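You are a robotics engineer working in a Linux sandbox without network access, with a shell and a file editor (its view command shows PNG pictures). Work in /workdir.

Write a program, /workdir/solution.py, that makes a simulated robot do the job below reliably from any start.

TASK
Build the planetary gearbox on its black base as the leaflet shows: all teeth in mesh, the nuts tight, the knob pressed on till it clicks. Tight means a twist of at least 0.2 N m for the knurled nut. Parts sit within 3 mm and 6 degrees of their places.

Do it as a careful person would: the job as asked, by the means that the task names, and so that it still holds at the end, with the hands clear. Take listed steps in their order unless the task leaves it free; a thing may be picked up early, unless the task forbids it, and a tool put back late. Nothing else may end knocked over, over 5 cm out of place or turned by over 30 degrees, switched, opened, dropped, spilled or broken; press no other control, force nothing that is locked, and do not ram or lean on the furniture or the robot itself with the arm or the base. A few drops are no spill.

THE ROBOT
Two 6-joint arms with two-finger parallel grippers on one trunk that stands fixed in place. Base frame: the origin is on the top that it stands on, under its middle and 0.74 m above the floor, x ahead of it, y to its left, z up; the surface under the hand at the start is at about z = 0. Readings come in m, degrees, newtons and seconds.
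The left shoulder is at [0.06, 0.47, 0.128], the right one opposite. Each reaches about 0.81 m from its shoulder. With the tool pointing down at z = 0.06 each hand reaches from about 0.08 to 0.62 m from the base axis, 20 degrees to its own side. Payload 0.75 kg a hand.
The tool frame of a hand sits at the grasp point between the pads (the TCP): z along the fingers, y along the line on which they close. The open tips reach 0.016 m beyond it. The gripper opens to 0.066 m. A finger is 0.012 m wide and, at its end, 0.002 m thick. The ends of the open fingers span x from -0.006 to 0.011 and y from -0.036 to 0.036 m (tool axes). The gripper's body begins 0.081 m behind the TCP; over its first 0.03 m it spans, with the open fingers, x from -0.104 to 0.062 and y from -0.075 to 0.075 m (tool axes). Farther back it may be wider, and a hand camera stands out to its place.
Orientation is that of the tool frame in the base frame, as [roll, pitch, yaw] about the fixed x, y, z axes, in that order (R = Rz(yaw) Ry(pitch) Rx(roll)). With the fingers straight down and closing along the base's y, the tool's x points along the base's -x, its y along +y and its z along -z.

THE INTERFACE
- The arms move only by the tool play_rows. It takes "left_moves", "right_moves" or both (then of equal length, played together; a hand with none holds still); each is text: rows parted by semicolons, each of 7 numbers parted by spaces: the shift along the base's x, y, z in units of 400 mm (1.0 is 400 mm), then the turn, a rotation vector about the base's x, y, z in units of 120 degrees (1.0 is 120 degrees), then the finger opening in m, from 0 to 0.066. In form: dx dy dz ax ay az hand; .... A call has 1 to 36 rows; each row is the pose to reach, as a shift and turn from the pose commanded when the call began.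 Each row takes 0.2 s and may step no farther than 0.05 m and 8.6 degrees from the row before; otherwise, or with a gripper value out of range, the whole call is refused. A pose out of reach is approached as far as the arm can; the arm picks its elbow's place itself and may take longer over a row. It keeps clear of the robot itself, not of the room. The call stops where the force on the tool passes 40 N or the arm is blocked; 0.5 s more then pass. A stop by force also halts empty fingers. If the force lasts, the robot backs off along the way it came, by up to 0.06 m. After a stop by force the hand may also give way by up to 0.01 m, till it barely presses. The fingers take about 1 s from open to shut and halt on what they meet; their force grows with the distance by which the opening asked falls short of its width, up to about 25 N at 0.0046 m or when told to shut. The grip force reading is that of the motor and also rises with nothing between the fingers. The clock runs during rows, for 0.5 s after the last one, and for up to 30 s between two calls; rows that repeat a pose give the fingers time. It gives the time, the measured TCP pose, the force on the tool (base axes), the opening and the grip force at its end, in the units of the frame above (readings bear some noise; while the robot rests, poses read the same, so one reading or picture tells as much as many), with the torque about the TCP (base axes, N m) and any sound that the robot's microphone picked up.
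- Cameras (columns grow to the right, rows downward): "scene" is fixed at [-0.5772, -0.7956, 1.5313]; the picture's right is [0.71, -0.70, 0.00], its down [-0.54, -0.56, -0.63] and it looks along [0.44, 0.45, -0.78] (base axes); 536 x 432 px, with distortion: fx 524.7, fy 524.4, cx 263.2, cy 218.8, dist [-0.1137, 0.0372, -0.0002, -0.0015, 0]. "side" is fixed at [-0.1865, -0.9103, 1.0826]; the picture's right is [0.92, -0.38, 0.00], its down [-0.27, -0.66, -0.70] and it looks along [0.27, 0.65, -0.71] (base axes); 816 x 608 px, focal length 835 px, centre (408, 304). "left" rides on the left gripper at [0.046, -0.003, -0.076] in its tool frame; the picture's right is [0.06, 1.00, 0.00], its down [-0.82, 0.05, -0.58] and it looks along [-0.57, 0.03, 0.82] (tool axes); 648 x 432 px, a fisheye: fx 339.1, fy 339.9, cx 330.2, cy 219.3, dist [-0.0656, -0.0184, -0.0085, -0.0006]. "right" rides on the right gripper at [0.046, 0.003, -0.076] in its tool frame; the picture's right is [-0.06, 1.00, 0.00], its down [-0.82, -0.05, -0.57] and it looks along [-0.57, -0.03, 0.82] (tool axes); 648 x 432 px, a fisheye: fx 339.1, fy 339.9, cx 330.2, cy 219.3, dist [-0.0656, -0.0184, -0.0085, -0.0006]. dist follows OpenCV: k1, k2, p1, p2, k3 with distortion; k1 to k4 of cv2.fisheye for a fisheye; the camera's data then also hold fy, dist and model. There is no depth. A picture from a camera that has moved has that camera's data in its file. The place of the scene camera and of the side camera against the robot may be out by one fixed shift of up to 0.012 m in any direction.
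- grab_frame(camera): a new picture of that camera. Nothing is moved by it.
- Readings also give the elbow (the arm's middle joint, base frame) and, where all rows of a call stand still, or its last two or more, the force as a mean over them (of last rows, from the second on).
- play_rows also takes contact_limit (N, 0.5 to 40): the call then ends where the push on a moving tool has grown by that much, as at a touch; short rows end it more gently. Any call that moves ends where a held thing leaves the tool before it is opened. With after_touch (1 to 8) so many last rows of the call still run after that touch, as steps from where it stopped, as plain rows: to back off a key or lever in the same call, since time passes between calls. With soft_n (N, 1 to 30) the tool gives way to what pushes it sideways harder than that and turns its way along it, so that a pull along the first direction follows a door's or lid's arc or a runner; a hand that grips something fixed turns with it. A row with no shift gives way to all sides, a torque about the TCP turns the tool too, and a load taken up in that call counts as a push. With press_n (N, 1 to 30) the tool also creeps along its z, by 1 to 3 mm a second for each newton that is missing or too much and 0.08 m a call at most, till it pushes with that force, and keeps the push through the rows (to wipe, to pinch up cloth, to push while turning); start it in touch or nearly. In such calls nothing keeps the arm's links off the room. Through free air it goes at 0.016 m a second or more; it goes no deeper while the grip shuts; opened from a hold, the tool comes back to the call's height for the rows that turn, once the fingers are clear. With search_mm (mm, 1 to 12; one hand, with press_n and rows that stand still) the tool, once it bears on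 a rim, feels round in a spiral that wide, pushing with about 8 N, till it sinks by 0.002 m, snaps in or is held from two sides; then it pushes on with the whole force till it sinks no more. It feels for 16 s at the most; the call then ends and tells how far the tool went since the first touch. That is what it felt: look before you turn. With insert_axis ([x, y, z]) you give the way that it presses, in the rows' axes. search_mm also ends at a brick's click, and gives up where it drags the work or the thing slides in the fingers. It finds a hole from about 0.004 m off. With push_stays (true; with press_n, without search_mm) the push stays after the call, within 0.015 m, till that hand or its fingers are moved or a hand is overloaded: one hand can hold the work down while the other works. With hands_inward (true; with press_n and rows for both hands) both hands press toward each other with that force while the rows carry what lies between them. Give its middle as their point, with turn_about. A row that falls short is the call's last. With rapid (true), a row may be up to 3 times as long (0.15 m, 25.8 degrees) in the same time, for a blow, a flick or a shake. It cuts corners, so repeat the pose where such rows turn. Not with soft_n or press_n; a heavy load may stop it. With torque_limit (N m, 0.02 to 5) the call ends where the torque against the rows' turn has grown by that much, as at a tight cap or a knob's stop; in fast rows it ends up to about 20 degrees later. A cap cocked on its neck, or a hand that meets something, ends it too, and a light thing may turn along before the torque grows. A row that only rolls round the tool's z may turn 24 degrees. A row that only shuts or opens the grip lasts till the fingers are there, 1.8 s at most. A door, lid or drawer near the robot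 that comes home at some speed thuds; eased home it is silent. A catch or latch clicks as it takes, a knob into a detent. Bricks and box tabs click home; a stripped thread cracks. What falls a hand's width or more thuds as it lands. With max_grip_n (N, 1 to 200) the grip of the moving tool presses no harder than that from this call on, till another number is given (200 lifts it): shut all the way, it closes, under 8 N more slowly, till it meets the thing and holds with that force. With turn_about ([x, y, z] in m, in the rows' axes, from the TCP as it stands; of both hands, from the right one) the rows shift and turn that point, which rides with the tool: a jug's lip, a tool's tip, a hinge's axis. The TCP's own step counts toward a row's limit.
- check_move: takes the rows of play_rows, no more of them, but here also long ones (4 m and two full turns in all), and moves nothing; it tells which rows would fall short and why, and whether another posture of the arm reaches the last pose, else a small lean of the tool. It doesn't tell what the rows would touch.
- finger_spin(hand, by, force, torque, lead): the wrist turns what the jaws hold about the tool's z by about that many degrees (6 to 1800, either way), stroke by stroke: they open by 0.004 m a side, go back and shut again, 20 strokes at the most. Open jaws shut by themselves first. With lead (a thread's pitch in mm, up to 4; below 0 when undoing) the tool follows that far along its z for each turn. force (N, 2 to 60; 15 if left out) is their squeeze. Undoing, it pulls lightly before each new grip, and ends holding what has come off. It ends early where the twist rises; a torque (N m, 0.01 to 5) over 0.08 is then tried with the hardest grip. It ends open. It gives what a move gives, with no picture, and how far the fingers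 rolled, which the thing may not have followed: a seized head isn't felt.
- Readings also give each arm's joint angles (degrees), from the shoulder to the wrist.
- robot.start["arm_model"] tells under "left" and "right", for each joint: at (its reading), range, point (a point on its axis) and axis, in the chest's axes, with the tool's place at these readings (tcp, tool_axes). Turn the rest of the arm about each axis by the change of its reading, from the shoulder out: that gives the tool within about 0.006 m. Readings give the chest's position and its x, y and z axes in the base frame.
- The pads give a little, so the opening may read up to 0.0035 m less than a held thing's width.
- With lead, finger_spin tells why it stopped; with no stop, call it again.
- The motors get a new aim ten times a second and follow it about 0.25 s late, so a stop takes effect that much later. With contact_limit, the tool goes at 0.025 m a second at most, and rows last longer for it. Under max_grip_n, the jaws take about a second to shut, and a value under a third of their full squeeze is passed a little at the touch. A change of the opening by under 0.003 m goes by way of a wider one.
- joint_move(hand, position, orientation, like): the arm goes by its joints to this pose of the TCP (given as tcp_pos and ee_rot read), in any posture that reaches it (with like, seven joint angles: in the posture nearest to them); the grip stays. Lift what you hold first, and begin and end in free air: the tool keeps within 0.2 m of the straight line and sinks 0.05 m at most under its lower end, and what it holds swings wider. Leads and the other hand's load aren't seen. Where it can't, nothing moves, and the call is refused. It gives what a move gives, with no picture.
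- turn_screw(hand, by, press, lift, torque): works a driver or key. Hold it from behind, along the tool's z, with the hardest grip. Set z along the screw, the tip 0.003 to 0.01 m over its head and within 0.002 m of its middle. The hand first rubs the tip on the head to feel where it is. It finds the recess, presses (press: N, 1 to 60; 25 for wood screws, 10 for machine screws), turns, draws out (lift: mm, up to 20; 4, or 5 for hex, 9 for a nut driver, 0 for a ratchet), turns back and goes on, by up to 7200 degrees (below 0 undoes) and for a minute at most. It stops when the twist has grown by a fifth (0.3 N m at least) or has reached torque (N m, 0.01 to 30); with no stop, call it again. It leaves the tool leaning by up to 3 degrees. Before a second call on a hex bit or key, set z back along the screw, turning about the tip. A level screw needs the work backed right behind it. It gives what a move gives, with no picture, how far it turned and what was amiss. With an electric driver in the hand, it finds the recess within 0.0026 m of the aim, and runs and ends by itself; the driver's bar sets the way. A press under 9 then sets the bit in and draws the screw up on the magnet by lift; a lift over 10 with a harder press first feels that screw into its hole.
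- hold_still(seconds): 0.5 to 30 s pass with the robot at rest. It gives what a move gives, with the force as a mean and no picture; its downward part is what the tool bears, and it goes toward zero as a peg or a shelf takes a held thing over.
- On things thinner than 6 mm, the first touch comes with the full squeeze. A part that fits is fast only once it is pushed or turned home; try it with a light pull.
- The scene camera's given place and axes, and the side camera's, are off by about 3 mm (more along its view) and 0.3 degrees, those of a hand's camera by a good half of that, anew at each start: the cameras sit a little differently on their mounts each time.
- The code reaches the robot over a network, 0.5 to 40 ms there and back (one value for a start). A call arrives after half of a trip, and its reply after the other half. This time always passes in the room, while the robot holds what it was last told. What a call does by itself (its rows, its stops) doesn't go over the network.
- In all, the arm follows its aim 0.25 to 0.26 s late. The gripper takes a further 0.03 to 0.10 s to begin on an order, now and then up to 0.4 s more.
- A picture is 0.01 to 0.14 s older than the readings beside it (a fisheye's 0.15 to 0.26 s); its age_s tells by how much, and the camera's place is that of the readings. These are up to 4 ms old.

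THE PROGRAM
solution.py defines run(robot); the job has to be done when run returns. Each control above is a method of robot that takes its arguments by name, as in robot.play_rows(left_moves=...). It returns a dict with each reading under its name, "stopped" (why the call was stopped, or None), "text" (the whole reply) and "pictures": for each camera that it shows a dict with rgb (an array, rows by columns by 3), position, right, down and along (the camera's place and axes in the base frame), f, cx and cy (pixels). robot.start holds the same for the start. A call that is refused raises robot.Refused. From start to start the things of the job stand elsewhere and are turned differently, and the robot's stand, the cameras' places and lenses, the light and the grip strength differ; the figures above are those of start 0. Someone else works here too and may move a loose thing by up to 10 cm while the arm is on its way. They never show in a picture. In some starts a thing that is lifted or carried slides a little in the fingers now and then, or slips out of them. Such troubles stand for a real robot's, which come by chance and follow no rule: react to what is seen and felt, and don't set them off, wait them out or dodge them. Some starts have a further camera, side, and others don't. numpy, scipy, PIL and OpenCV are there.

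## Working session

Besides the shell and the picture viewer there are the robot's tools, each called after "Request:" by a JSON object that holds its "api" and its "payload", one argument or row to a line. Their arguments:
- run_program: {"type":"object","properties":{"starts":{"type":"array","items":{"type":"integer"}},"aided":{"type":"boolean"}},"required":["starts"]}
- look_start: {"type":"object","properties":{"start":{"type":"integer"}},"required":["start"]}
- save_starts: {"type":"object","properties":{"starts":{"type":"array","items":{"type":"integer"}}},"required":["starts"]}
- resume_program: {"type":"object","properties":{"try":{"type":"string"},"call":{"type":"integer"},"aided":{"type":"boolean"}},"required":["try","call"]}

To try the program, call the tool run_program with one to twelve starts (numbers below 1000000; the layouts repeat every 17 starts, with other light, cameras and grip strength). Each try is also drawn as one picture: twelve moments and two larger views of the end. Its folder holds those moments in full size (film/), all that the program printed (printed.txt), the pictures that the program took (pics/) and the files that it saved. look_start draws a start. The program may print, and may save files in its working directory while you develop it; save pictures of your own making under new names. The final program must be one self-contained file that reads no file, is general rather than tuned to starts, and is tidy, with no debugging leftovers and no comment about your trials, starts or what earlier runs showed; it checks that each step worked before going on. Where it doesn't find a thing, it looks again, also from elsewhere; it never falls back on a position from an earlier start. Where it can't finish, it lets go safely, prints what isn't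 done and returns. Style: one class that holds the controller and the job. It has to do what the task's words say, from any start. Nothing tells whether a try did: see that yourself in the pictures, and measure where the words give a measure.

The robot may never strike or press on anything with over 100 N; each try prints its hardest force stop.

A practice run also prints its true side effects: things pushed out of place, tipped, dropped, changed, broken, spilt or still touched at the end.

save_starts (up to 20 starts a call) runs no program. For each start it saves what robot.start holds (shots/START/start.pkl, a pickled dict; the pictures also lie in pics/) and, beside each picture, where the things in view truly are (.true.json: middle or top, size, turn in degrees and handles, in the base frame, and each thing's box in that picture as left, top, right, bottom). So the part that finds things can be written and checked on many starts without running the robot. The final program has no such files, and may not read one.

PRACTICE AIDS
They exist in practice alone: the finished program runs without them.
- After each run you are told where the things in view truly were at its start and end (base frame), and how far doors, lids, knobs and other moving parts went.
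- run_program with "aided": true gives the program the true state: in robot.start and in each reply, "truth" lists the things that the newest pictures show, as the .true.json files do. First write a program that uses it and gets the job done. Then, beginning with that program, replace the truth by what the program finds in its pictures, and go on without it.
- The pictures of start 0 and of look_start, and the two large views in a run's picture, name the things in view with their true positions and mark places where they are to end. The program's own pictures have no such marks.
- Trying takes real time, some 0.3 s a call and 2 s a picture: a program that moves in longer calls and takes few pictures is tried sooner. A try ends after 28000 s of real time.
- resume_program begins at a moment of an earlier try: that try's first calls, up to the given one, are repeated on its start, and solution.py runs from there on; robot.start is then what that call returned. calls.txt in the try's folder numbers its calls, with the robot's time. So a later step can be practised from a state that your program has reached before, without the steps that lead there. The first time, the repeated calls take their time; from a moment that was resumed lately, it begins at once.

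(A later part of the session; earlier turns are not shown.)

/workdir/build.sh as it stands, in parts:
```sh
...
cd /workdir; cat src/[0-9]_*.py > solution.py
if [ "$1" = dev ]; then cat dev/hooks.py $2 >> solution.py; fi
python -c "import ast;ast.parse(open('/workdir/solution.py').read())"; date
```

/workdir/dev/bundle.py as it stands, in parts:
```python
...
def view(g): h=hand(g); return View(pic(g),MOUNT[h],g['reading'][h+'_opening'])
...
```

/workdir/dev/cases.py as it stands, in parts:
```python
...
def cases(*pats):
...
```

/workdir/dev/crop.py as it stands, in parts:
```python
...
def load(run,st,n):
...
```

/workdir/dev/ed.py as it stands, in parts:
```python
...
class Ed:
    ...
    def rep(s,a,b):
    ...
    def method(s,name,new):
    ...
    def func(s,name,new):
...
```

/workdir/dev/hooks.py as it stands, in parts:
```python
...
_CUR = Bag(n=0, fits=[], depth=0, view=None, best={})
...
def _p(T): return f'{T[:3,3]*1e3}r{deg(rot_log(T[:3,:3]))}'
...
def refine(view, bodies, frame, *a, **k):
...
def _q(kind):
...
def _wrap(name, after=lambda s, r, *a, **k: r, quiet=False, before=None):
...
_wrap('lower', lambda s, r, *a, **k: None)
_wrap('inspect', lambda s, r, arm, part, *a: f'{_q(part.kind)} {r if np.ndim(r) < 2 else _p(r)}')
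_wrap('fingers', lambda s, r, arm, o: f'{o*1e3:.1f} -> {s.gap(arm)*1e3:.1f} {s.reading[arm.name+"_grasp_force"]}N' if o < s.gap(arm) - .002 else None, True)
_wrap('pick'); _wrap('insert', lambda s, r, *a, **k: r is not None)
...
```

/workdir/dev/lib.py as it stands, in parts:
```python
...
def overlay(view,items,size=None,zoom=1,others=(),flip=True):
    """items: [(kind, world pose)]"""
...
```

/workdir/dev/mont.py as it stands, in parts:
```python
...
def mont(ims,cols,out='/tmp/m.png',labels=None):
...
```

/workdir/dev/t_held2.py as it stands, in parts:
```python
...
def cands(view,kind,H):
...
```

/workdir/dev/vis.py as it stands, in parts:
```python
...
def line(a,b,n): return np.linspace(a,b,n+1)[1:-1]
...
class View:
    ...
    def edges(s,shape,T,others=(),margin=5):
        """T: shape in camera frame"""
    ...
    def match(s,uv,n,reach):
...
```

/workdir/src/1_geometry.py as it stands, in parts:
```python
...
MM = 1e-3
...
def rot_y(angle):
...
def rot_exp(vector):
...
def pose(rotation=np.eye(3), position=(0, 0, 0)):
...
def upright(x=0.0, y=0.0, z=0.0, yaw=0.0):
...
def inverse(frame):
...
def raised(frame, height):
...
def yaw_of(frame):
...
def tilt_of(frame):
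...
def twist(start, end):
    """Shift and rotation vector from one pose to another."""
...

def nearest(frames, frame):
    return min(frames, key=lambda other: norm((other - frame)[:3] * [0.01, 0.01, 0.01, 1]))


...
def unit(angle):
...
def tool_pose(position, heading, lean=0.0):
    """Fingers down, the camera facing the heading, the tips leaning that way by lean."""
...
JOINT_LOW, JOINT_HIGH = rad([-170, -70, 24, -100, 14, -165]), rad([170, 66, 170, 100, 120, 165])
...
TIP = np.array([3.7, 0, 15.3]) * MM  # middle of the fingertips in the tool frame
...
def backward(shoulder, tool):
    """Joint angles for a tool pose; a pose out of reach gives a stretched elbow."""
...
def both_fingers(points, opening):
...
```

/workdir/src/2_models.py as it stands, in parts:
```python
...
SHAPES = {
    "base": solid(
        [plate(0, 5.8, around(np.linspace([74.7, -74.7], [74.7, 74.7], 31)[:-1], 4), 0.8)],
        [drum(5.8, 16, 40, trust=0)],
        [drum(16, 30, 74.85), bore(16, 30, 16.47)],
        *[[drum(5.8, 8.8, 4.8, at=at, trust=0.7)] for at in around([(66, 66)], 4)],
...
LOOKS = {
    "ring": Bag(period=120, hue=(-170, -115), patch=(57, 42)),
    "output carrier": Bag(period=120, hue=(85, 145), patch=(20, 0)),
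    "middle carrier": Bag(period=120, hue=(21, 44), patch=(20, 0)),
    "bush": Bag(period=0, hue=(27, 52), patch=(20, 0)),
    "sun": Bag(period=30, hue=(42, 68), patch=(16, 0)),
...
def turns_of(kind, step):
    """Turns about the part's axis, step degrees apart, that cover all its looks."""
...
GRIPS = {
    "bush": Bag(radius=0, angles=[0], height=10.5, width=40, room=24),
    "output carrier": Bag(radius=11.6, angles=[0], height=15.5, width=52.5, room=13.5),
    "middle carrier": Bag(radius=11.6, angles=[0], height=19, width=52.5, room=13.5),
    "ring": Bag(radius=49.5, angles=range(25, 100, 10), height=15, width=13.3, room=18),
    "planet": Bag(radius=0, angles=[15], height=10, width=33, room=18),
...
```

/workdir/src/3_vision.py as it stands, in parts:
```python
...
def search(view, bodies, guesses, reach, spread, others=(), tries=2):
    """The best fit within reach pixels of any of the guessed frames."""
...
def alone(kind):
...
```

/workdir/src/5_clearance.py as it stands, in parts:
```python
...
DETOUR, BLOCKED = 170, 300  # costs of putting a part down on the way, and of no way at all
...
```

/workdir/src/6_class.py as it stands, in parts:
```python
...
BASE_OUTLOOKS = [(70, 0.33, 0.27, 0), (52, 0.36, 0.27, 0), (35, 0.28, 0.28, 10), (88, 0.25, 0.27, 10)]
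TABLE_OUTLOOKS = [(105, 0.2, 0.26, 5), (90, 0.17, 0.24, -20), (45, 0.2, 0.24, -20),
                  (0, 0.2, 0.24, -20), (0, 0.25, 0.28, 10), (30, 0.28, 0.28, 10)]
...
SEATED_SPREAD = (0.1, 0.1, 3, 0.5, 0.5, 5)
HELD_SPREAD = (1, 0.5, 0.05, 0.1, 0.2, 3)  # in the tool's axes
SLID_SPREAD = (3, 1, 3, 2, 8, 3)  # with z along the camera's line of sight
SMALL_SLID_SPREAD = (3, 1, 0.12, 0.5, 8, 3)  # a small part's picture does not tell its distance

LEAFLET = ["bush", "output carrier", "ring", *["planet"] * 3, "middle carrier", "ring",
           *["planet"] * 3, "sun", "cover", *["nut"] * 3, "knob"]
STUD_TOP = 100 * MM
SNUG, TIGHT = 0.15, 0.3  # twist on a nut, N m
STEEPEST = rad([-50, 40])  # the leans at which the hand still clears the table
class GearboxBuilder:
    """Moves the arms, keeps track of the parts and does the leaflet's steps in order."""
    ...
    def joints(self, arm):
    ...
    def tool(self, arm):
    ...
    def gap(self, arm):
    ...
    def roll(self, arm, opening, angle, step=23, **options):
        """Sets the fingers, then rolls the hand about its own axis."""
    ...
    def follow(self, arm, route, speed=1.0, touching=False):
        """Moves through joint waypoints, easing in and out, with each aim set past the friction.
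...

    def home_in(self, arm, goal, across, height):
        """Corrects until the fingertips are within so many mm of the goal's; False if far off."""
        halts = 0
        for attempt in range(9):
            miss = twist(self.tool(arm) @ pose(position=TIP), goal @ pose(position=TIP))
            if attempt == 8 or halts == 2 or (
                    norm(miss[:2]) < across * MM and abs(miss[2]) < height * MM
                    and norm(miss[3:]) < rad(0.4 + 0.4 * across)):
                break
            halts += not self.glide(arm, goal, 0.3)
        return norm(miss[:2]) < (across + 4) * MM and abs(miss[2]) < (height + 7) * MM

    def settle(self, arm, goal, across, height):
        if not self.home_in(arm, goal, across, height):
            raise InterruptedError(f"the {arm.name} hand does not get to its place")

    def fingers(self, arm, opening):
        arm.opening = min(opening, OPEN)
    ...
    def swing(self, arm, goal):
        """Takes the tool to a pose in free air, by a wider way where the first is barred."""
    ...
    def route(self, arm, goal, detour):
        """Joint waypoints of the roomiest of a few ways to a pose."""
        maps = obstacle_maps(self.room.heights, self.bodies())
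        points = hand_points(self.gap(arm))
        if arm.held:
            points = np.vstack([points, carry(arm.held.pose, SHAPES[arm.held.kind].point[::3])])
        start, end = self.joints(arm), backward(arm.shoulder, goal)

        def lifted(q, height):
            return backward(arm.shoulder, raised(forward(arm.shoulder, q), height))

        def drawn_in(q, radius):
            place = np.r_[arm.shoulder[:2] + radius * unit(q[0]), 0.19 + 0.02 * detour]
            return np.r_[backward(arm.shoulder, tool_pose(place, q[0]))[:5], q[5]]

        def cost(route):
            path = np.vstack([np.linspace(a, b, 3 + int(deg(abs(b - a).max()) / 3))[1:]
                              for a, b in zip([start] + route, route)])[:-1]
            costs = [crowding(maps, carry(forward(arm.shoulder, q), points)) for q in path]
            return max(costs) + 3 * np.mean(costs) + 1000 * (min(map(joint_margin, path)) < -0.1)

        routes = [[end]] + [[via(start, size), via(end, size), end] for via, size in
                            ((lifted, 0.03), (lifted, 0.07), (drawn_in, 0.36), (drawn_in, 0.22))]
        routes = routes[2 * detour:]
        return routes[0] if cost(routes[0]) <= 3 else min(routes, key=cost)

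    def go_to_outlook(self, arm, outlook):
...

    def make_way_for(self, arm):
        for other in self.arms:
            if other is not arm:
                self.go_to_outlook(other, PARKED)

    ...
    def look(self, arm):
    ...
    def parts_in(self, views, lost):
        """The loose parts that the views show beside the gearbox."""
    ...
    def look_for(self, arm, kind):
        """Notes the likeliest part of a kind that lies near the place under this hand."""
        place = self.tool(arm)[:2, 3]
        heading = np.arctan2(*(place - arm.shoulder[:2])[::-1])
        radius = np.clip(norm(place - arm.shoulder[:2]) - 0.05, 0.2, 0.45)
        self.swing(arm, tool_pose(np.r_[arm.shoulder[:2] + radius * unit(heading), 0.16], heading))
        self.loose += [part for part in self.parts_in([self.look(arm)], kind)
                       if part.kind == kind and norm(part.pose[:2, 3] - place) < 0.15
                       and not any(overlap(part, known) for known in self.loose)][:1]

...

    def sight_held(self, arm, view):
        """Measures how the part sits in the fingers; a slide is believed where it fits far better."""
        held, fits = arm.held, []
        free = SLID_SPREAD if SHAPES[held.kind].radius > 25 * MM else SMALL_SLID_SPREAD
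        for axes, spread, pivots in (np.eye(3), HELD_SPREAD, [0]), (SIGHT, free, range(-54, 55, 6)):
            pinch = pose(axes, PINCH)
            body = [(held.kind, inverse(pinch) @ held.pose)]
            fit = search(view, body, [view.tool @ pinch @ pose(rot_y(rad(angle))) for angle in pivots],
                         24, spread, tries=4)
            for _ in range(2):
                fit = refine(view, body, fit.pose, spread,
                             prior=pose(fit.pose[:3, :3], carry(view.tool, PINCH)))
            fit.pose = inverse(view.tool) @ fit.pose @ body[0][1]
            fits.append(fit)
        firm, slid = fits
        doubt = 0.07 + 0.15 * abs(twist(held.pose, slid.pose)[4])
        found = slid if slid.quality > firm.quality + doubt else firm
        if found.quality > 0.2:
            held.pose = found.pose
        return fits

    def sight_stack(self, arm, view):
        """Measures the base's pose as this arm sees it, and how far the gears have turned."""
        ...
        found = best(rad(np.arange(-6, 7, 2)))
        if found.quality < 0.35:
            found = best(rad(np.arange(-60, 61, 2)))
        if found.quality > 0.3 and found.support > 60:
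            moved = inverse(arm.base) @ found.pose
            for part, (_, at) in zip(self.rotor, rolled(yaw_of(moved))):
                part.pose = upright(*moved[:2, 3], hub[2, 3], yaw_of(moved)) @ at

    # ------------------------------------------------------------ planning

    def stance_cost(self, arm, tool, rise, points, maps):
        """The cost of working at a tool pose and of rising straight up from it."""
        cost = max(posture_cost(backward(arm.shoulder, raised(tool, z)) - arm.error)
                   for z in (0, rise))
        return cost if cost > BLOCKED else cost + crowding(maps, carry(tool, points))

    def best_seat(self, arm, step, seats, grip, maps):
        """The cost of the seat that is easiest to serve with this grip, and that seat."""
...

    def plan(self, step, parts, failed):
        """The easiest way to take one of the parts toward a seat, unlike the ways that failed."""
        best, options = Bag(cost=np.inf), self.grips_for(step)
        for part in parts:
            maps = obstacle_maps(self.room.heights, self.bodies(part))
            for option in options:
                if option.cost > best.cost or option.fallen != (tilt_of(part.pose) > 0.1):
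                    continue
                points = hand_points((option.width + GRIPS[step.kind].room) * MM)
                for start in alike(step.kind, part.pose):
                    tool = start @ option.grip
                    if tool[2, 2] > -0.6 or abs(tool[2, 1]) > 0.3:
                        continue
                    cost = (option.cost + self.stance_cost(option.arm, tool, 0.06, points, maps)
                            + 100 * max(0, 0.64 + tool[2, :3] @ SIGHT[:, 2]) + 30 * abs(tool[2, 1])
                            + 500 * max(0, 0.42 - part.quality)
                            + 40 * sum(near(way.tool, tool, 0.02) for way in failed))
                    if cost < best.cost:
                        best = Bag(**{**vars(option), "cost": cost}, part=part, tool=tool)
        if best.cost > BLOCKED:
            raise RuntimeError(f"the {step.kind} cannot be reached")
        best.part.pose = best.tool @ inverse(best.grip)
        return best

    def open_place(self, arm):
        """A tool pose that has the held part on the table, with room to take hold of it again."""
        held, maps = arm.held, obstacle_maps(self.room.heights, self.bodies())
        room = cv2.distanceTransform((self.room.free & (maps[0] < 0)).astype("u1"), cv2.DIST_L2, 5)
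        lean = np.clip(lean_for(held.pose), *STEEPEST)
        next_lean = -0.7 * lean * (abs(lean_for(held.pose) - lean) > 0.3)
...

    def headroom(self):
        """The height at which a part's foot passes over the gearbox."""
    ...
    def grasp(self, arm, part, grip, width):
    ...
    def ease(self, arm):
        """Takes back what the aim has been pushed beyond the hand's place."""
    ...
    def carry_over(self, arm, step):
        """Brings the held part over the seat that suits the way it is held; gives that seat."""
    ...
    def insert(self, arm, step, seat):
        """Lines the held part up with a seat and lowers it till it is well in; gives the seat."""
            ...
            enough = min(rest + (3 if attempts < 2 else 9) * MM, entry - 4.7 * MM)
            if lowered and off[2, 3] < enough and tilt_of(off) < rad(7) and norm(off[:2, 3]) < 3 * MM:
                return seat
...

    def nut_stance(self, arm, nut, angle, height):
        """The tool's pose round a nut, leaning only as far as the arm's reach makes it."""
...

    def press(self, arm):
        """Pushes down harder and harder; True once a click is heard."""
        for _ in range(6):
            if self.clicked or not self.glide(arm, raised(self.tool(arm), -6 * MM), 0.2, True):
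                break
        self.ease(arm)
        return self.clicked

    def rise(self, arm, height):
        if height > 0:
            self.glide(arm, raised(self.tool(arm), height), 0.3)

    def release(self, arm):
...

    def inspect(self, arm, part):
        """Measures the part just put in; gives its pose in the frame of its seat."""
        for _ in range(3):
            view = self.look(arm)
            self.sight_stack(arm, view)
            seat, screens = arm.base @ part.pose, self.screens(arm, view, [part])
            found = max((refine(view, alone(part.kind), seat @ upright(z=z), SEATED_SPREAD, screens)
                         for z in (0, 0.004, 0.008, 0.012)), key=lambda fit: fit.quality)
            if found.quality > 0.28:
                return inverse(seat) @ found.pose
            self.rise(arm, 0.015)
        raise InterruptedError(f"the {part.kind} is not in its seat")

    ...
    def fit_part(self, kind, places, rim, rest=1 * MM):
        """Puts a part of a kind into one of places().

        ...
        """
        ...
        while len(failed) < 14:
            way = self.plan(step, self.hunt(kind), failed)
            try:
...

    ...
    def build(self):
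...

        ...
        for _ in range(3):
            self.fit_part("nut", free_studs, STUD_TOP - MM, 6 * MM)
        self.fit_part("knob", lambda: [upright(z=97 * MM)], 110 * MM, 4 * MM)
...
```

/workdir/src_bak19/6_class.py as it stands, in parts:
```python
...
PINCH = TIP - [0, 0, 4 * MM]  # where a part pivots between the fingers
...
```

```bash
cd /workdir; python - <<'EOF'
import sys; sys.path.insert(0,'dev')
from ed import Ed
e=Ed('src/6_class.py')
e.rep('''HELD_SPREAD = (1, 0.5, 0.05, 0.1, 0.2, 3)  # in the tool's axes
SLID_SPREAD = (3, 1, 3, 2, 8, 3)  # with z along the camera's line of sight
SMALL_SLID_SPREAD = (3, 1, 0.12, 0.5, 8, 3)  # a small part's picture does not tell its distance
''','''HELD_SPREAD = (1, 0.5, 0.1, 0.1, 0.2, 3)
SLID_SPREAD = (3, 1, 2, 2, 8, 3)
''')
e.method('sight_held','''
    def sight_held(self, arm, view):
        """Measures how the part sits in the fingers; a slide is believed where it fits better."""
        held, pinch = arm.held, view.tool @ pose(position=PINCH)
        body = [(held.kind, pose(position=-PINCH) @ held.pose)]
        freedom = np.array([1, 1, 1, 1 if SHAPES[held.kind].radius > 25 * MM else 0.25, 1,
                            1 if LOOKS[held.kind].period else 0.1])
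        pivots = [pose(rot_y(angle)) for angle in rad(np.arange(-42, 43, 7))]
        trials = [([pinch], HELD_SPREAD, 0)] + [
            ([raised(pinch, z * MM) @ pivot for pivot in pivots], SLID_SPREAD, 0.01)
            for z in (-6, -3, 0, 3, 6)]
        best = 0.2
        for guesses, spread, doubt in trials:
            found = search(view, body, guesses, 20, spread * freedom)
            found = refine(view, body, found.pose, spread * freedom)
            move = twist(pinch, found.pose)
            merit = found.quality - doubt - 5 * norm(move[:3]) - 0.1 * norm(move[3:])
            if merit > best:
                best, held.pose = merit, inverse(view.tool) @ found.pose @ body[0][1]
''')
EOF
cd dev; cat > t_knob.py <<'EOF'
exec(open('/workdir/dev/cases.py').read())
P=pose(position=PINCH); rng=np.random.default_rng(0)
for c in cases('021_*'):
    if c.kind!='knob': continue
    d=load(c.run,c.n); H0=d.held.pose; up=H0[:3,2]; s=''
    for z,a in (0,0),(3,2),(6,-3),(-3,15),(0,-15):
        arm=Bag(held=Bag(kind=c.kind,pose=P@pose(rot_y(rad(a)),up*z*MM)@inverse(P)@H0)); GearboxBuilder.sight_held(None,arm,d.view)
        t=twist(np.eye(4),inverse(H0)@arm.held.pose); s+=' | %.1f %.1f r%.0f'%(norm(t[:2])*1e3,t[2]*1e3,deg(norm(t[3:5])))
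    print(c.run,c.n,s)
EOF
python t_knob.py
cat > t_empty.py <<'EOF'
exec(open('/workdir/dev/cases.py').read())
TP=collections.defaultdict(list); FP=collections.defaultdict(list)
def q(d,kind,seat,screens):
    B=[T for k,T,_ in d.fits if k=='base'][0]
    turns=turns_of(kind,6) if LOOKS[kind].period==30 else [np.eye(4)]
    sc=[('base',B)]+[(p.kind,B@p.pose) for p in screens]
    return max(refine(d.view,alone(kind),B@seat@t@upright(z=z),(0.1,0.1,3,0.5,0.5,5),sc).quality for z in (0,.004,.008,.012) for t in turns)
for f in sorted(glob.glob('/workdir/runs/021_*/dev.txt')):
    run=f.split('/')[-2]; last=[]
    for l in open(f):
        if l.startswith(' fit_part'): last.append(None)
        m=re.match(r'  =inspect\S* #(\d+)',l)
        if m: last[-1]=int(m[1])
    D=[load(run,n) for n in last if n]
    if run.endswith('t6'): D.append(load(run,84))
    for a,b in zip(D,D[1:]+[None]):
        p=a.built[-1]; TP[p.kind].append(q(a,p.kind,p.pose,a.built[:-1]))
        if b: p=b.built[-1]; FP[p.kind].append(q(a,p.kind,p.pose,a.built))
for k in TP: print(k,np.sort(TP[k])[:5],np.sort(FP[k])[::-1][:5])
EOF
python t_empty.py
```

```text
021_start11 146  | 1.7 -0.4 r5 | 2.0 -0.5 r5 | 1.6 1.2 r3 | 1.1 -0.0 r3 | 1.2 -0.3 r4
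021_start11 147  | 0.4 0.1 r0 | 1.0 0.4 r3 | 0.9 0.4 r3 | 0.9 0.5 r3 | 1.0 0.3 r3
021_start16 158  | 1.0 -0.5 r3 | 0.9 -0.5 r3 | 0.9 -0.5 r3 | 0.9 -0.5 r3 | 1.0 -0.5 r3
021_start16 159  | 1.2 -1.1 r1 | 1.2 -1.1 r1 | 1.2 -1.1 r1 | 1.2 -1.1 r1 | 1.2 -1.1 r1
021_start16 160  | 1.2 -1.1 r2 | 1.2 -1.1 r1 | 1.2 -1.1 r2 | 1.1 -1.0 r1 | 1.2 -1.1 r2
021_start18 141  | 0.6 -1.4 r1 | 0.6 -1.4 r1 | 0.6 -1.4 r1 | 0.6 -1.4 r1 | 0.7 -1.4 r1
021_start18 142  | 0.9 -0.7 r1 | 2.4 1.9 r3 | 2.4 1.9 r3 | 0.9 -0.8 r1 | 0.9 -0.8 r1
021_start23 167  | 0.1 -0.1 r0 | 0.4 -0.4 r0 | 0.4 -0.4 r0 | 0.4 -0.4 r0 | 0.4 -0.4 r0
021_start23 168  | 0.3 -0.2 r1 | 0.3 -0.2 r1 | 0.3 -0.2 r1 | 0.3 -0.3 r1 | 0.3 -0.2 r1
021_start23 169  | 0.0 -0.0 r0 | 0.1 -0.0 r0 | 0.1 -0.0 r0 | 0.1 -0.0 r0 | 0.1 -0.0 r0
021_start9 147  | 0.1 -0.1 r0 | 1.9 1.0 r4 | 1.8 0.9 r4 | 0.7 -0.8 r1 | 1.9 1.0 r4
021_start9 148  | 0.1 -0.0 r0 | 0.6 -0.4 r1 | 0.6 -0.5 r1 | 0.6 -0.3 r1 | 0.6 -0.5 r1
bush [0.77 0.82 0.82 0.84 0.84] []
output carrier [0.59 0.66 0.68 0.69 0.7 ] [0.06 0.05 0.05 0.05 0.05]
ring [0.51 0.54 0.54 0.57 0.58] [0.17 0.17 0.16 0.16 0.16]
planet [0.49 0.58 0.58 0.58 0.58] [0.33 0.3  0.28 0.26 0.25]
middle carrier [0.21 0.5  0.54 0.63 0.64] [0.25 0.23 0.22 0.21 0.21]
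sun [0.41 0.48 0.49 0.52 0.54] [0.24 0.22 0.22 0.22 0.19]
cover [0.52 0.61 0.62 0.63 0.65] [0.25 0.24 0.24 0.21 0.2 ]
nut [0.54 0.55 0.55 0.55 0.56] [0.25 0.19 0.16 0.16 0.16]
knob [0.37 0.47 0.48 0.5  0.54] [0.22 0.21 0.2  0.13 0.11]
```

```bash
cd /workdir/dev; cat > t_knob.py <<'EOF'
exec(open('/workdir/dev/cases.py').read())
exec('def cands'+open('t_held2.py').read().split('def cands')[1].split('def one')[0])
ims=[]
for c in cases('021_*'):
    if c.kind!='knob': continue
    d=load(c.run,c.n); H0=d.held.pose; K=cands(d.view,'knob',H0)[:6]; s=''
    for q,H in K:
        t=twist(np.eye(4),inverse(H0)@H); s+=' | %.2f %.1f %.1f r%.0f'%(q,norm(t[:2])*1e3,t[2]*1e3,deg(norm(t[3:5])))
    print(c.run[4:],c.n,s,[t['centre'] for t in d.truth if 'knob' in t['name']])
    if c.n in (146,158,142): ims+=[overlay(d.view,[('knob',H)],size=400) for H in (K[0][1],max(K,key=lambda k:k[0])[1])]
mont(ims[::2]+ims[1::2],3)
EOF
python t_knob.py
```

```text
start11 146  | 0.36 0.6 0.3 r0 | 0.39 1.1 -0.1 r3 | 0.40 1.5 -0.7 r4 | 0.41 1.9 -0.5 r5 | 0.39 0.4 1.1 r3 | 0.37 0.5 1.4 r2 []
start11 147  | 0.46 0.4 0.1 r0 | 0.47 0.8 0.3 r3 | 0.47 0.7 -0.0 r1 | 0.46 0.8 0.3 r3 | 0.45 0.9 0.6 r3 | 0.34 15.2 9.9 r40 []
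start16 158  | 0.51 0.2 -0.6 r0 | 0.45 0.3 -2.8 r11 | 0.55 0.9 -0.5 r3 | 0.55 1.0 -0.4 r3 | 0.40 2.0 2.5 r4 | 0.42 2.1 2.6 r4 []
start16 159  | 0.51 0.3 -0.3 r0 | 0.55 1.2 -1.1 r1 | 0.55 1.2 -1.1 r1 | 0.55 1.2 -1.1 r1 | 0.43 0.1 0.1 r1 | 0.39 1.6 3.0 r4 []
start16 160  | 0.50 0.1 -0.2 r0 | 0.45 0.9 -2.9 r9 | 0.54 1.2 -1.1 r2 | 0.53 1.1 -1.1 r1 | 0.43 1.0 2.3 r5 | 0.38 5.7 5.3 r6 []
start18 141  | 0.54 0.1 -0.8 r0 | 0.55 1.2 -0.6 r4 | 0.57 0.7 -1.5 r1 | 0.57 0.7 -1.5 r1 | 0.57 0.9 -1.5 r2 | 0.38 3.6 3.7 r2 []
start18 142  | 0.47 0.1 -0.2 r0 | 0.48 0.3 -0.5 r3 | 0.51 0.9 -0.7 r1 | 0.49 0.9 -0.7 r1 | 0.47 2.3 1.9 r3 | 0.50 2.3 1.8 r3 []
start23 167  | 0.64 0.1 -0.1 r0 | 0.59 1.8 -1.2 r3 | 0.64 0.4 -0.4 r0 | 0.64 0.4 -0.4 r0 | 0.58 1.8 -1.2 r3 | 0.64 0.4 -0.4 r0 []
start23 168  | 0.63 0.1 -0.1 r0 | 0.30 10.6 -2.1 r24 | 0.64 0.3 -0.2 r1 | 0.64 0.3 -0.2 r1 | 0.60 1.7 -1.1 r3 | 0.64 0.3 -0.2 r1 []
start23 169  | 0.64 0.0 -0.0 r0 | 0.37 4.6 -0.4 r15 | 0.57 1.1 -0.7 r2 | 0.64 0.1 -0.0 r0 | 0.52 0.1 0.3 r2 | 0.64 0.1 -0.0 r0 []
start9 147  | 0.48 0.1 -0.1 r0 | 0.47 1.0 -3.5 r9 | 0.36 3.2 0.1 r10 | 0.49 0.3 -0.4 r1 | 0.50 1.8 0.9 r4 | 0.50 0.2 -0.3 r1 []
start9 148  | 0.55 0.1 -0.0 r0 | 0.43 0.4 -2.8 r9 | 0.52 1.2 0.4 r4 | 0.54 0.7 -0.5 r1 | 0.51 1.2 0.4 r4 | 0.42 0.8 2.4 r5 []
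```

View /tmp/m.png

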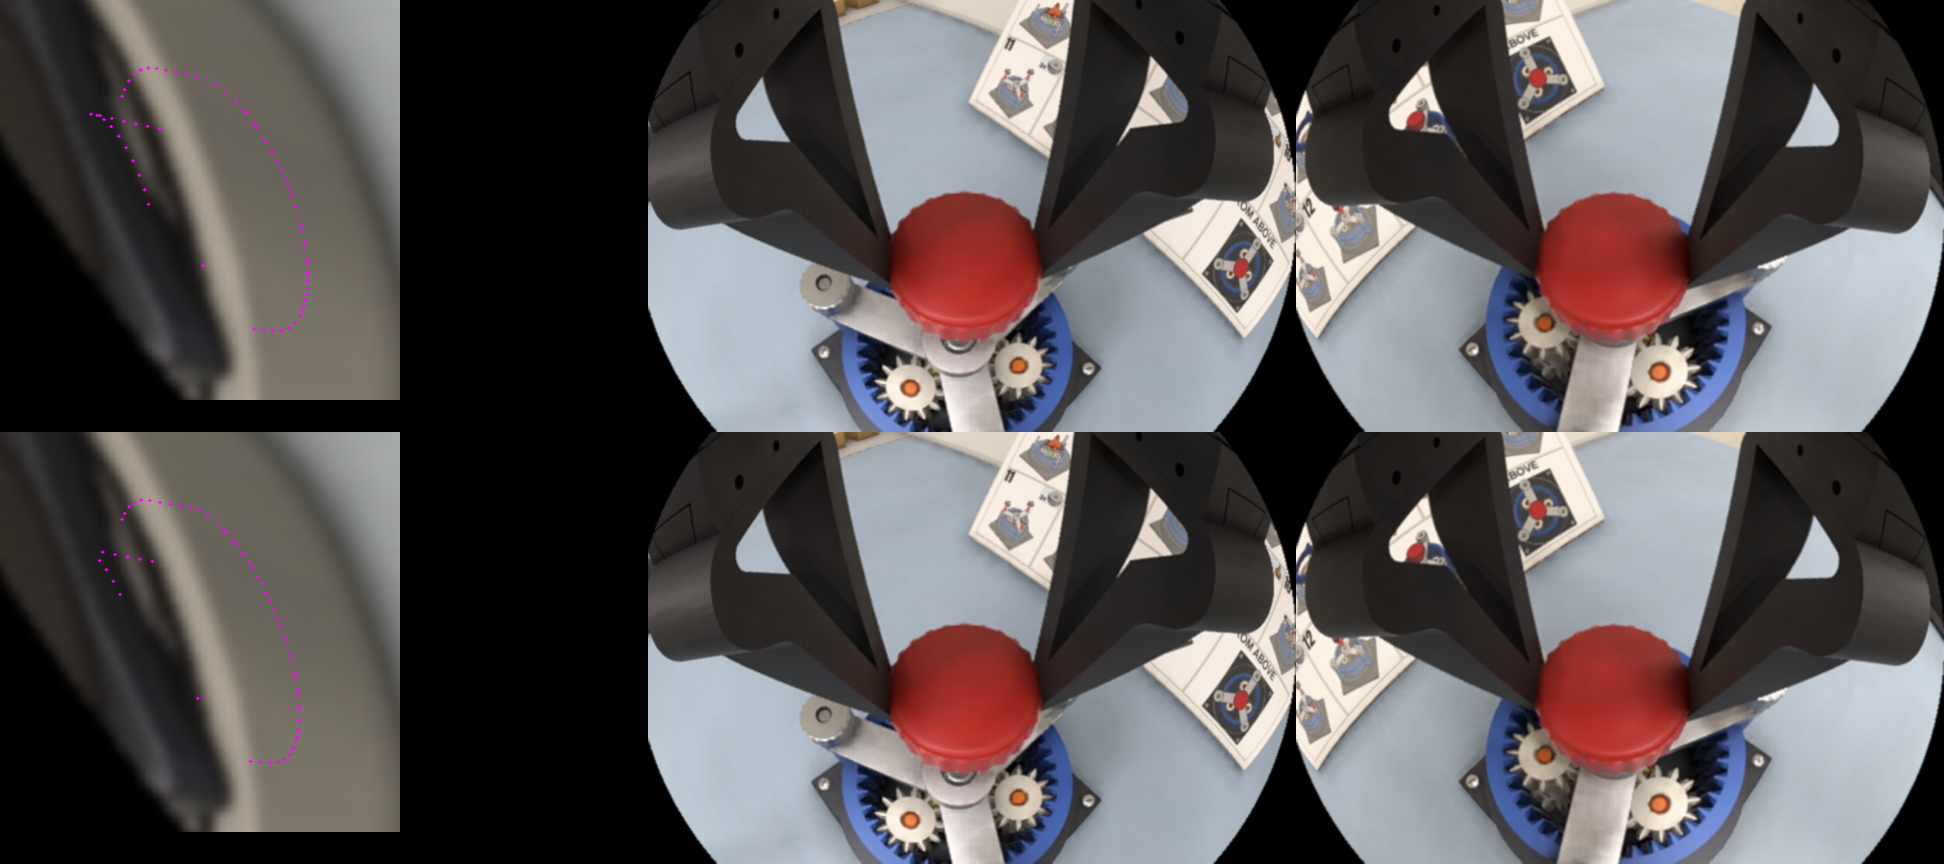

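```bash
cd /workdir; python - <<'EOF'
import sys; sys.path.insert(0,'dev')
from ed import Ed
g=Ed('src/1_geometry.py')
g.rep('''def nearest(frames, frame):''','''def part_way(start, end, share):
    move = share * twist(start, end)
    return pose(rot_exp(move[3:]) @ start[:3, :3], start[:3, 3] + move[:3])


def nearest(frames, frame):''')
e=Ed('src/6_class.py')
e.rep('''        trials = [([pinch], HELD_SPREAD, 0)] + [
            ([raised(pinch, z * MM) @ pivot for pivot in pivots], SLID_SPREAD, 0.01)
            for z in (-6, -3, 0, 3, 6)]
''','''        trials = [([pinch], HELD_SPREAD, 0)] + [
            ([raised(pinch, z * MM) @ pivot for pivot in pivots], SLID_SPREAD,
             0.05 if held.kind == "knob" else 0.015) for z in (-6, -3, 0, 3, 6)]
''')
e.method('glide','''
    def glide(self, arm, goal, speed=0.3, touching=False):
        """Moves the tool along a straight line."""
        here = self.tool(arm)
        shares = np.linspace(0, 1, 2 + int(norm(twist(here, goal)[:3]) / 0.01))[1:]
        route = [backward(arm.shoulder, part_way(here, goal, share)) for share in shares]
        route = np.clip(route, JOINT_LOW - rad(6), JOINT_HIGH + rad(3))
        return self.follow(arm, route, speed, touching)
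''')
e.method('home_in','''
    def home_in(self, arm, goal, across, height):
        """Corrects until the fingertips are within so many mm of the goal's; False if far off.

        The joints overshoot small steps, so a small miss is made up only in part.
        """
        halts = 0
        for attempt in range(13):
            miss = twist(self.tool(arm) @ pose(position=TIP), goal @ pose(position=TIP))
            worst = max(norm(miss[:2]) / (across * MM), abs(miss[2]) / (height * MM),
                        norm(miss[3:]) / rad(0.4 + 0.4 * across))
            if attempt == 12 or halts == 2 or worst < max(1, attempt / 5):
                break
            share = 0.65 if attempt and norm(miss[:3]) < 7 * MM else 1
            halts += not self.glide(arm, part_way(self.tool(arm), goal, share))
        return norm(miss[:2]) < (across + 4) * MM and abs(miss[2]) < (height + 7) * MM
''')
e.rep("self.glide(arm, raised(self.tool(arm), height), 0.3)","self.glide(arm, raised(self.tool(arm), height))")
e.rep('''    def make_way_for(self, arm):''','''    def go_over(self, arm, place, aside=0):
        """Takes the hand to where its camera looks down on a place, from so many degrees aside."""
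        away = place[:2] - arm.shoulder[:2]
        heading = np.arctan2(away[1], away[0]) + rad(aside)
        spot = arm.shoulder[:2] + np.clip(norm(away) - 0.03, 0.2, 0.48) * unit(heading)
        self.swing(arm, tool_pose(np.r_[spot, 0.17], heading))

    def make_way_for(self, arm):''')
e.rep('''        heading = np.arctan2(*(place - arm.shoulder[:2])[::-1])
        radius = np.clip(norm(place - arm.shoulder[:2]) - 0.05, 0.2, 0.45)
        self.swing(arm, tool_pose(np.r_[arm.shoulder[:2] + radius * unit(heading), 0.16], heading))
''','''        self.go_over(arm, place)
''')
e.rep("tilt_of(off) < rad(7) and norm(off[:2, 3]) < 3 * MM:","tilt_of(off) < rad(8) and norm(off[:2, 3]) < 5 * MM:")
e.rep('''        if best.cost > BLOCKED:
            raise RuntimeError(f"the {step.kind} cannot be reached")
''','''        if best.cost > BLOCKED:
            return None
''')
EOF
grep -n "def screw" -A20 src/6_class.py | head -3; grep -B12 -A3 'INT insert 1147' runs/021_start23/dev.txt | cut -c1-140;  grep -A12 'sight_held #127' runs/021_start23/dev.txt | cut -c1-140; grep -B3 -A3 'passed its limit' runs/021_start23/dev.txt | cut -c1-200
```

```text
592:    def screw(self, arm, nut):
593-        """Runs a nut down its stud, stroke by stroke; True once it has twice borne the full twist."""
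594-        self.make_way_for(arm)
    . [-0.2 0.1 13.3] p [-0.1 -0.3 -5.0] F [3.8 4.7 10.8]
    . [-0.3 0.0 13.4] p [0.4 0.7 -5.0] F [-9.4 -14.7 1.3]
    . [0.2 0.3 12.9] p [-0.7 0.4 -0.1] F [11.5 16.6 5.3]
    . [0.3 0.3 12.7] p [-1.5 -0.3 -0.4] F [12.7 16.4 5.3]
    . [-0.9 -0.7 10.2] p [-1.7 0.2 -0.9] F [-2.0 -5.0 -1.2]
    . [-0.9 -0.6 10.0] p [-1.9 0.6 -3.2] F [5.2 5.8 5.2]
    . [-1.5 -1.0 8.1] p [-0.6 0.9 -3.5] F [-3.6 -5.7 1.8]
    . [-1.1 -1.0 7.1] p [-0.1 -0.2 0.3] F [7.6 10.8 10.7]
   =sight_held #128 q0.65/180 [-0.5 0.0 -0.3]r[0.8 -14.7 -1.1] gap 25.0
   =sight_stack #128 q0.62/1051 [0.2 -0.0 -0.1]r[-0.0 -0.0 0.1] part [65.7 0.8 91.9] tilt 14.5
   =sight_held #129 q0.61/168 [0.0 -0.0 0.0]r[0.0 0.2 0.3] gap 25.0
   =sight_stack #129 q0.61/1157 [-0.0 -0.0 0.1]r[-0.0 -0.0 -0.0] part [63.1 -1.5 99.6] tilt 13.4
   !!INT insert 1147.2 the nut does not go in
  let_go t=1147 c=844 right
   =open_place [251.0 -506.4 20.3] lean 2 q [ -9 -14 149   0  42   0]
  =look_for[3] kn nu
   =sight_held #127 q0.49/123 [0.0 -0.0 0.0]r[0.0 0.2 -0.2] gap 25.1
   =sight_stack #127 q0.61/930 [0.1 0.3 -0.5]r[0.1 -0.2 0.0] part [65.6 1.2 111.7] tilt 0.0
   lower t=1127 c=826 right
    . [0.9 1.9 23.0] p [-1.1 -1.5 -3.0] F [9.3 14.0 2.7]
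    . [-0.7 -0.0 15.3] p [0.1 -0.4 2.3] F [11.1 16.5 1.4]
    . [-0.7 -0.3 13.3] p [0.6 -0.4 0.0] F [10.9 15.9 3.9]
    . [-0.5 0.1 13.3] p [0.9 -0.8 -4.2] F [3.7 6.0 12.5]
    . [-0.2 0.1 13.3] p [0.7 -0.3 -5.0] F [-3.6 -2.8 6.5]
    . [-0.2 0.1 13.3] p [-0.1 -0.3 -5.0] F [3.8 4.7 10.8]
    . [-0.3 0.0 13.4] p [0.4 0.7 -5.0] F [-9.4 -14.7 1.3]
    . [0.2 0.3 12.9] p [-0.7 0.4 -0.1] F [11.5 16.6 5.3]
    . [0.3 0.3 12.7] p [-1.5 -0.3 -0.4] F [12.7 16.4 5.3]
    . [-0.9 -0.7 10.2] p [-1.7 0.2 -0.9] F [-2.0 -5.0 -1.2]
   =sight_loose #106 q0.71/197 [-0.7 3.8 0.1]r[-0.0 -0.0 0.6] z0.1 tilt0
   !! play_rows 854.9 stopped in row 4 (right hand): the arm was blocked (hand on something outside)
   =sight_loose #107 q0.69/235 [0.2 0.2 0.4]r[0.0 0.0 -2.0] z0.5 tilt0
   !! play_rows 861.4 stopped in row 4 (right hand): the force on the tool passed its limit at 40 N
   =settle[8] [0.4 0.1 4.0]r[0.2 -0.2 -0.1]
   =fingers[1] 16.0 -> 24.9 26.8N
   =sight_held #108 q0.47/120 [-0.0 -0.1 -0.0]r[0.0 -0.0 -1.6] gap 24.9
```

```bash
cd /workdir; grep -A1 'fit_part t=840' runs/021_start23/dev.txt; python - <<'EOF'
import sys; sys.path.insert(0,'dev')
from ed import Ed
g=Ed('src/1_geometry.py')
g.func('hand_points','''
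def block_points(x, y, z, spacing=7.5):
    """Points on two level faces of a block with these bounds."""
    x, y = (np.linspace(*span, 2 + int(np.ptp(span) / spacing)) for span in (x, y))
    return np.array([*product(x, y, z[:1]), *product(x[[0, -1]], y[::2], z[1:])])


FINGER_POINTS = np.vstack([
    *np.linspace([(8.6, 0, 15.3), (8.6, 2, 15.3), (-1.1, 0, 15.3), (-1.1, 2, 15.3)],
                 [(18.5, 5, -35), (18.5, 24.5, -35), (-19.5, 5, -35), (-19.5, 24.5, -35)], 8),
    block_points((-27, 27), (6, 27), (-47, -65))]) * MM
PALM_POINTS = np.vstack([block_points((-32, 32), (-75, 75), (-81, -110)),
                         block_points((38, 62), (-18, 18), (-70, -105)),
                         block_points((-108, -40), (-24, 24), (-86, -135))]) * MM


def hand_points(opening):
    """Points on the outside of the hand, in the tool frame."""
    return np.vstack(both_fingers(FINGER_POINTS, opening) + [PALM_POINTS])
''')
g.rep('"""Points on two level faces of a block with these bounds."""','"""Points over the front face of a block with these bounds, and along its back edges."""')
e=Ed('src/6_class.py')
e.method('screw','''
    def screw(self, arm, nut):
        """Runs a nut down its stud, stroke by stroke; True once it has twice borne the full twist."""
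        self.make_way_for(arm)
        self.swing(arm, self.nut_stance(arm, nut, 0, 0.045))
        leaning, stops = self.nut_stance(arm, nut, 0, 0.01)[2, 2] > -np.cos(rad(3.5)), 0
        proud = 8 * MM
        for _ in range(50):
            span = rad(100 if stops or leaning else 300)
            self.fingers(arm, 40 * MM)
            self.home_in(arm, self.nut_stance(arm, nut, self.joints(arm)[5], 0.03), 4, 8)
            self.roll(arm, 40 * MM, -span / 2 - self.joints(arm)[5])
            self.home_in(arm, self.nut_stance(arm, nut, -span / 2, 0.03), 2.5, 8)
            found = self.sight_seated(arm, nut)
            if found.quality > 0.28:
                proud = np.clip(found.pose[2, 3], 0, 8 * MM)
            if not self.home_in(arm, self.nut_stance(arm, nut, -span / 2, 7 * MM + proud / 2), 1.5, 2):
                continue
            turned = self.roll(arm, 16 * MM, span, 3 if stops else 23 if proud > 2 * MM else 10,
                               torque_limit=TIGHT if stops else SNUG)
            resisted = not turned and "torque grew" in self.reading["text"] and self.gap(arm) > 21 * MM
            stops = stops + 1 if resisted and proud < 3 * MM else 0
            if stops == 3:
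                break
        self.release(arm)
        return stops == 3
''')
e.method('inspect','''
    def inspect(self, arm, part):
        """The pose of a part just put in, in the frame of its seat; in doubt it looks again."""
        found = self.sight_seated(arm, part)
        for aside in 0, 4, -4:
            if found.quality > 0.4:
                break
            self.go_over(arm, (self.base @ part.pose)[:3, 3], aside)
            found = max(found, self.sight_seated(arm, part), key=lambda fit: fit.quality)
        return found
''')
e.rep('''    # ------------------------------------------------------------ planning
''','''    def sight_seated(self, arm, part):
        """Fits a part at or above its seat; the fit's pose is in the frame of that seat."""
        view = self.look(arm)
        self.sight_stack(arm, view)
        seat, screens = arm.base @ part.pose, self.screens(arm, view, [part])
        turns = turns_of(part.kind, 6 if part.kind in GEARS else 360)
        found = max((refine(view, alone(part.kind), seat @ raised(turn, z * MM), SEATED_SPREAD, screens)
                     for z in (0, 4, 8, 12, 16) for turn in turns), key=lambda fit: fit.quality)
        found.pose = inverse(seat) @ found.pose
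        return found

    # ------------------------------------------------------------ planning
''')
e.rep('STUD_TOP = 100 * MM\n','GEARS = ("planet", "sun")\nSTUD_TOP = 100 * MM\n')
EOF
sed -n '/def mount/,/the leaflet/p' src/6_class.py | head -3
```

```text
 fit_part t=840 c=634 nut
  =plan right cost 11 from [461.6 -54.1] lean 16 q [45 42 66  0 55  0] tilt0 True
    def mount(self, arm, step, grip):
        """Puts the held part in and makes it fast; takes hold again where it stands proud."""
        seat, built, rotor = self.carry_over(arm, step), self.built, self.rotor
```

```bash
cd /workdir; python - <<'EOF'
import sys; sys.path.insert(0,'dev')
from ed import Ed
e=Ed('src/6_class.py')
e.method('mount','''
    def mount(self, arm, step, grip):
        """Puts the held part in and checks it; takes hold again where it stands proud."""
        seat, built, rotor = self.carry_over(arm, step), self.built, self.rotor
        self.clicked = False
        for attempt in range(4):
            try:
                seat = self.insert(arm, step, seat)
                if step.kind == "knob":
                    self.press(arm)
            except InterruptedError:
                if arm.held:
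                    raise
            part, slipped = Bag(kind=step.kind, pose=seat), arm.held is None
            self.add(part)
            try:
                self.release(arm)
                found = self.inspect(arm, part)
            finally:
                self.built, self.rotor, seat = built, rotor, part.pose
            if found.quality < (0.4 if slipped else 0.28):
                raise InterruptedError(f"the {step.kind} is not in its seat")
            if found.pose[2, 3] < PROUD.get(step.kind, 3.5) * MM and (
                    self.clicked or step.kind != "knob"):
                if step.kind in ("ring", "cover", *GEARS):
                    part.pose = seat @ upright(*found.pose[:2, 3], 0, yaw_of(found.pose))
                return self.add(part)
            if attempt < 3:
                part.pose = arm.base @ seat @ found.pose
                arm.opening = (GRIPS[step.kind].width + 7) * MM
                self.swing(arm, raised(part.pose @ grip, self.headroom() - seat[2, 3]))
                self.settle(arm, raised(part.pose @ grip, 0.02), 1.5, 4)
                self.grasp(arm, part, grip, GRIPS[step.kind].width)
        raise RuntimeError(f"the {step.kind} does not come home")

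    def add(self, part):
        self.built = self.built + [part]
        self.rotor = [part] if "carrier" in part.kind else self.rotor + [part] * (part.kind in GEARS)
        return part
''')
e.rep('STUD_TOP = 100 * MM\n','PROUD = {"planet": 5.5, "sun": 5.5, "nut": 10}  # mm by which a part may seem to stand above its seat\nSTUD_TOP = 100 * MM\n')
e.rep("way = self.plan(step, self.hunt(kind), failed)","way = self.find_way(step, failed)")
e.method('hunt','''
    def hunt(self, kind, shift):
        """Searches the whole table for a lost kind of part, with the outlooks shifted sideways."""
        views = []
        for arm, (heading, *rest) in product(self.arms, BASE_OUTLOOKS + TABLE_OUTLOOKS):
            self.make_way_for(arm)
            self.go_to_outlook(arm, (heading + shift, *rest))
            views.append(self.look(arm))
        self.loose = self.parts_in(views, kind)
''')
e.rep('''    def plan(self, step, parts, failed):
        """The easiest way to take one of the parts toward a seat, unlike the ways that failed."""''','''    def plan(self, step, failed):
        """The easiest way to take a part toward its seat, unlike the ways that failed, or None."""''')
e.rep('''        for part in parts:
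            maps = obstacle''','''        for part in (part for part in self.loose if part.kind == step.kind):
            maps = obstacle''')
e.rep('''    def open_place(self, arm):''','''    def find_way(self, step, failed):
        """A way to take a part; where none is known, the table is searched again."""
        shifts = [0, 15, -15]
        while not (way := self.plan(step, failed)):
            if not shifts:
                raise RuntimeError(f"no {step.kind} is to be found within reach")
            self.hunt(step.kind, shifts.pop(0))
        return way

    def open_place(self, arm):''')
e.rep('''    def screw(self, arm, nut):
        """Runs a nut down its stud, stroke by stroke; True once it has twice borne the full twist."""
''','''    def screw(self, nut):
        """Runs a nut down its stud, stroke by stroke, till it has twice borne the full twist."""
        arm = min(self.arms, key=lambda each: norm((self.base @ nut.pose)[:3, 3] - each.shoulder))
''')
e.rep('''        self.release(arm)
        return stops == 3
''','''        self.release(arm)
        found = self.inspect(arm, nut)
        if stops < 3 or found.quality < 0.28 or found.pose[2, 3] > 3 * MM:
            raise RuntimeError("a nut does not come tight")
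''')
e.rep('''            self.fit_part("nut", free_studs, STUD_TOP - MM, 6 * MM)''','''            self.screw(self.fit_part("nut", free_studs, STUD_TOP - MM, 6 * MM))''')
e.method('press','''
    def press(self, arm):
        """Pushes down harder and harder, till a click is heard."""
        for _ in range(6):
            if self.clicked or not self.glide(arm, raised(self.tool(arm), -6 * MM), 0.2, True):
                break
        self.ease(arm)
''')
h=Ed('dev/hooks.py')
h.rep('''_wrap('inspect', lambda s, r, arm, part, *a: f'{_q(part.kind)} {r if np.ndim(r) < 2 else _p(r)}')''','''_wrap('inspect', lambda s, r, arm, part, *a: f'#{_CUR.n} q{r.quality:.2f}/{r.support:.0f} {_p(r.pose)}')
_wrap('sight_seated', lambda s, r, arm, part, *a: f'{_q(part.kind)} {_p(r.pose)}', True)''')
h.rep("""{s.reading[arm.name+"_grasp_force"]}N' if o < s.gap(arm) - .002 else None, True)""","""{s.reading[arm.name+"_grasp_force"]}N {(s.tool(arm) - s.was)[:3,3]*1e3}' if o < s.gap(arm) - .002 else None, True, lambda s, arm, o: s.tool(arm))""")
EOF
cat dev/nuts.py; cat dev/t_plan.py; ls runs/021_start1/v/state*
```

```text
import re,glob,sys
for f in sorted(glob.glob(sys.argv[1]+'/dev.txt')):
    on=False;last='';row=''
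    for l in open(f):
        m=re.search(r'part \[(\S+) (\S+) (\S+) tilt (\S+)',l.replace(']',''))
        if m: last=m
        if '=carry_over' in l: el=l.split('[')[-1].strip(']\n').split()[2]
        if 'screw t=' in l: on=True; row=f"{f.split('/')[1][4:]} el{el} ({last[1]},{last[2]},{float(last[3])-84:.1f}) t{last[4]}:"
        if on:
            m=re.search(r'=inspect.* \[(\S+) (\S+) (\S+)\]r',l)
            if m: row+=' '+m[3]
            m=re.search(r'=roll\S* (300|100) (\w+) .* q5 (\S+) gap (\S+) T\[\S+ \S+ (\S+)\]',l)
            if m: row+=('' if m[1]=='300' else 't')+('' if m[2]=='True' else f'[{float(m[3])+int(m[1])/2:.0f},{-float(m[5])*100:.0f}]')+('X' if float(m[4])<21 else '')
            if 'force on the tool' in l: row+='F'
            if 'out of reach' in l: row+='O'
            if '=screw' in l or '!!INT' in l: print(row[:330], 'INT'*('INT' in l)); on=False
import sys; sys.path.insert(0,'/workdir/dev')
from lib import *
class R: start={}
st=pickle.load(open(sorted(glob.glob(f'/workdir/runs/{sys.argv[1]}/v/state*.pkl'))[0],'rb'))
class P(GearboxBuilder):
    def get_bearings(s): pass
    def fit_part(s,kind,places,rim,rest=MM):
        step=Bag(kind=kind,rim=rim,rest=rest,seats=lambda:[x for p in places() for x in alike(kind,p)]); t=time.time()
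        w=s.plan(step,s.hunt(kind),[]); c,seat=s.best_seat(w.arm,step,step.seats(),w.grip,obstacle_maps(s.room.heights,s.bodies()))
        print(kind[:6],w.arm.name[0],int(w.cost),int(c),'lean',int(round(-deg(np.arctan2(w.grip[2,0],-w.grip[2,2])))),deg(backward(w.arm.shoulder,w.tool)).astype(int),deg(backward(w.arm.shoulder,s.base@seat@w.grip)).astype(int),'%.1fs'%(time.time()-t))
        s.loose=[p for p in s.loose if p is not w.part]; part=Bag(kind=kind,pose=seat); s.built.append(part)
        s.rotor=[part] if 'carrier' in kind else s.rotor+[part] if kind in('planet','sun') else s.rotor
        return part
d=P(R()); vars(d).update(st); d.build()
runs/021_start1/v/state0054.pkl
runs/021_start1/v/state0163.pkl
runs/021_start1/v/state0197.pkl
runs/021_start1/v/state0232.pkl
runs/021_start1/v/state0265.pkl
runs/021_start1/v/state0295.pkl
runs/021_start1/v/state0329.pkl
runs/021_start1/v/state0369.pkl
runs/021_start1/v/state0398.pkl
runs/021_start1/v/state0435.pkl
runs/021_start1/v/state0473.pkl
```

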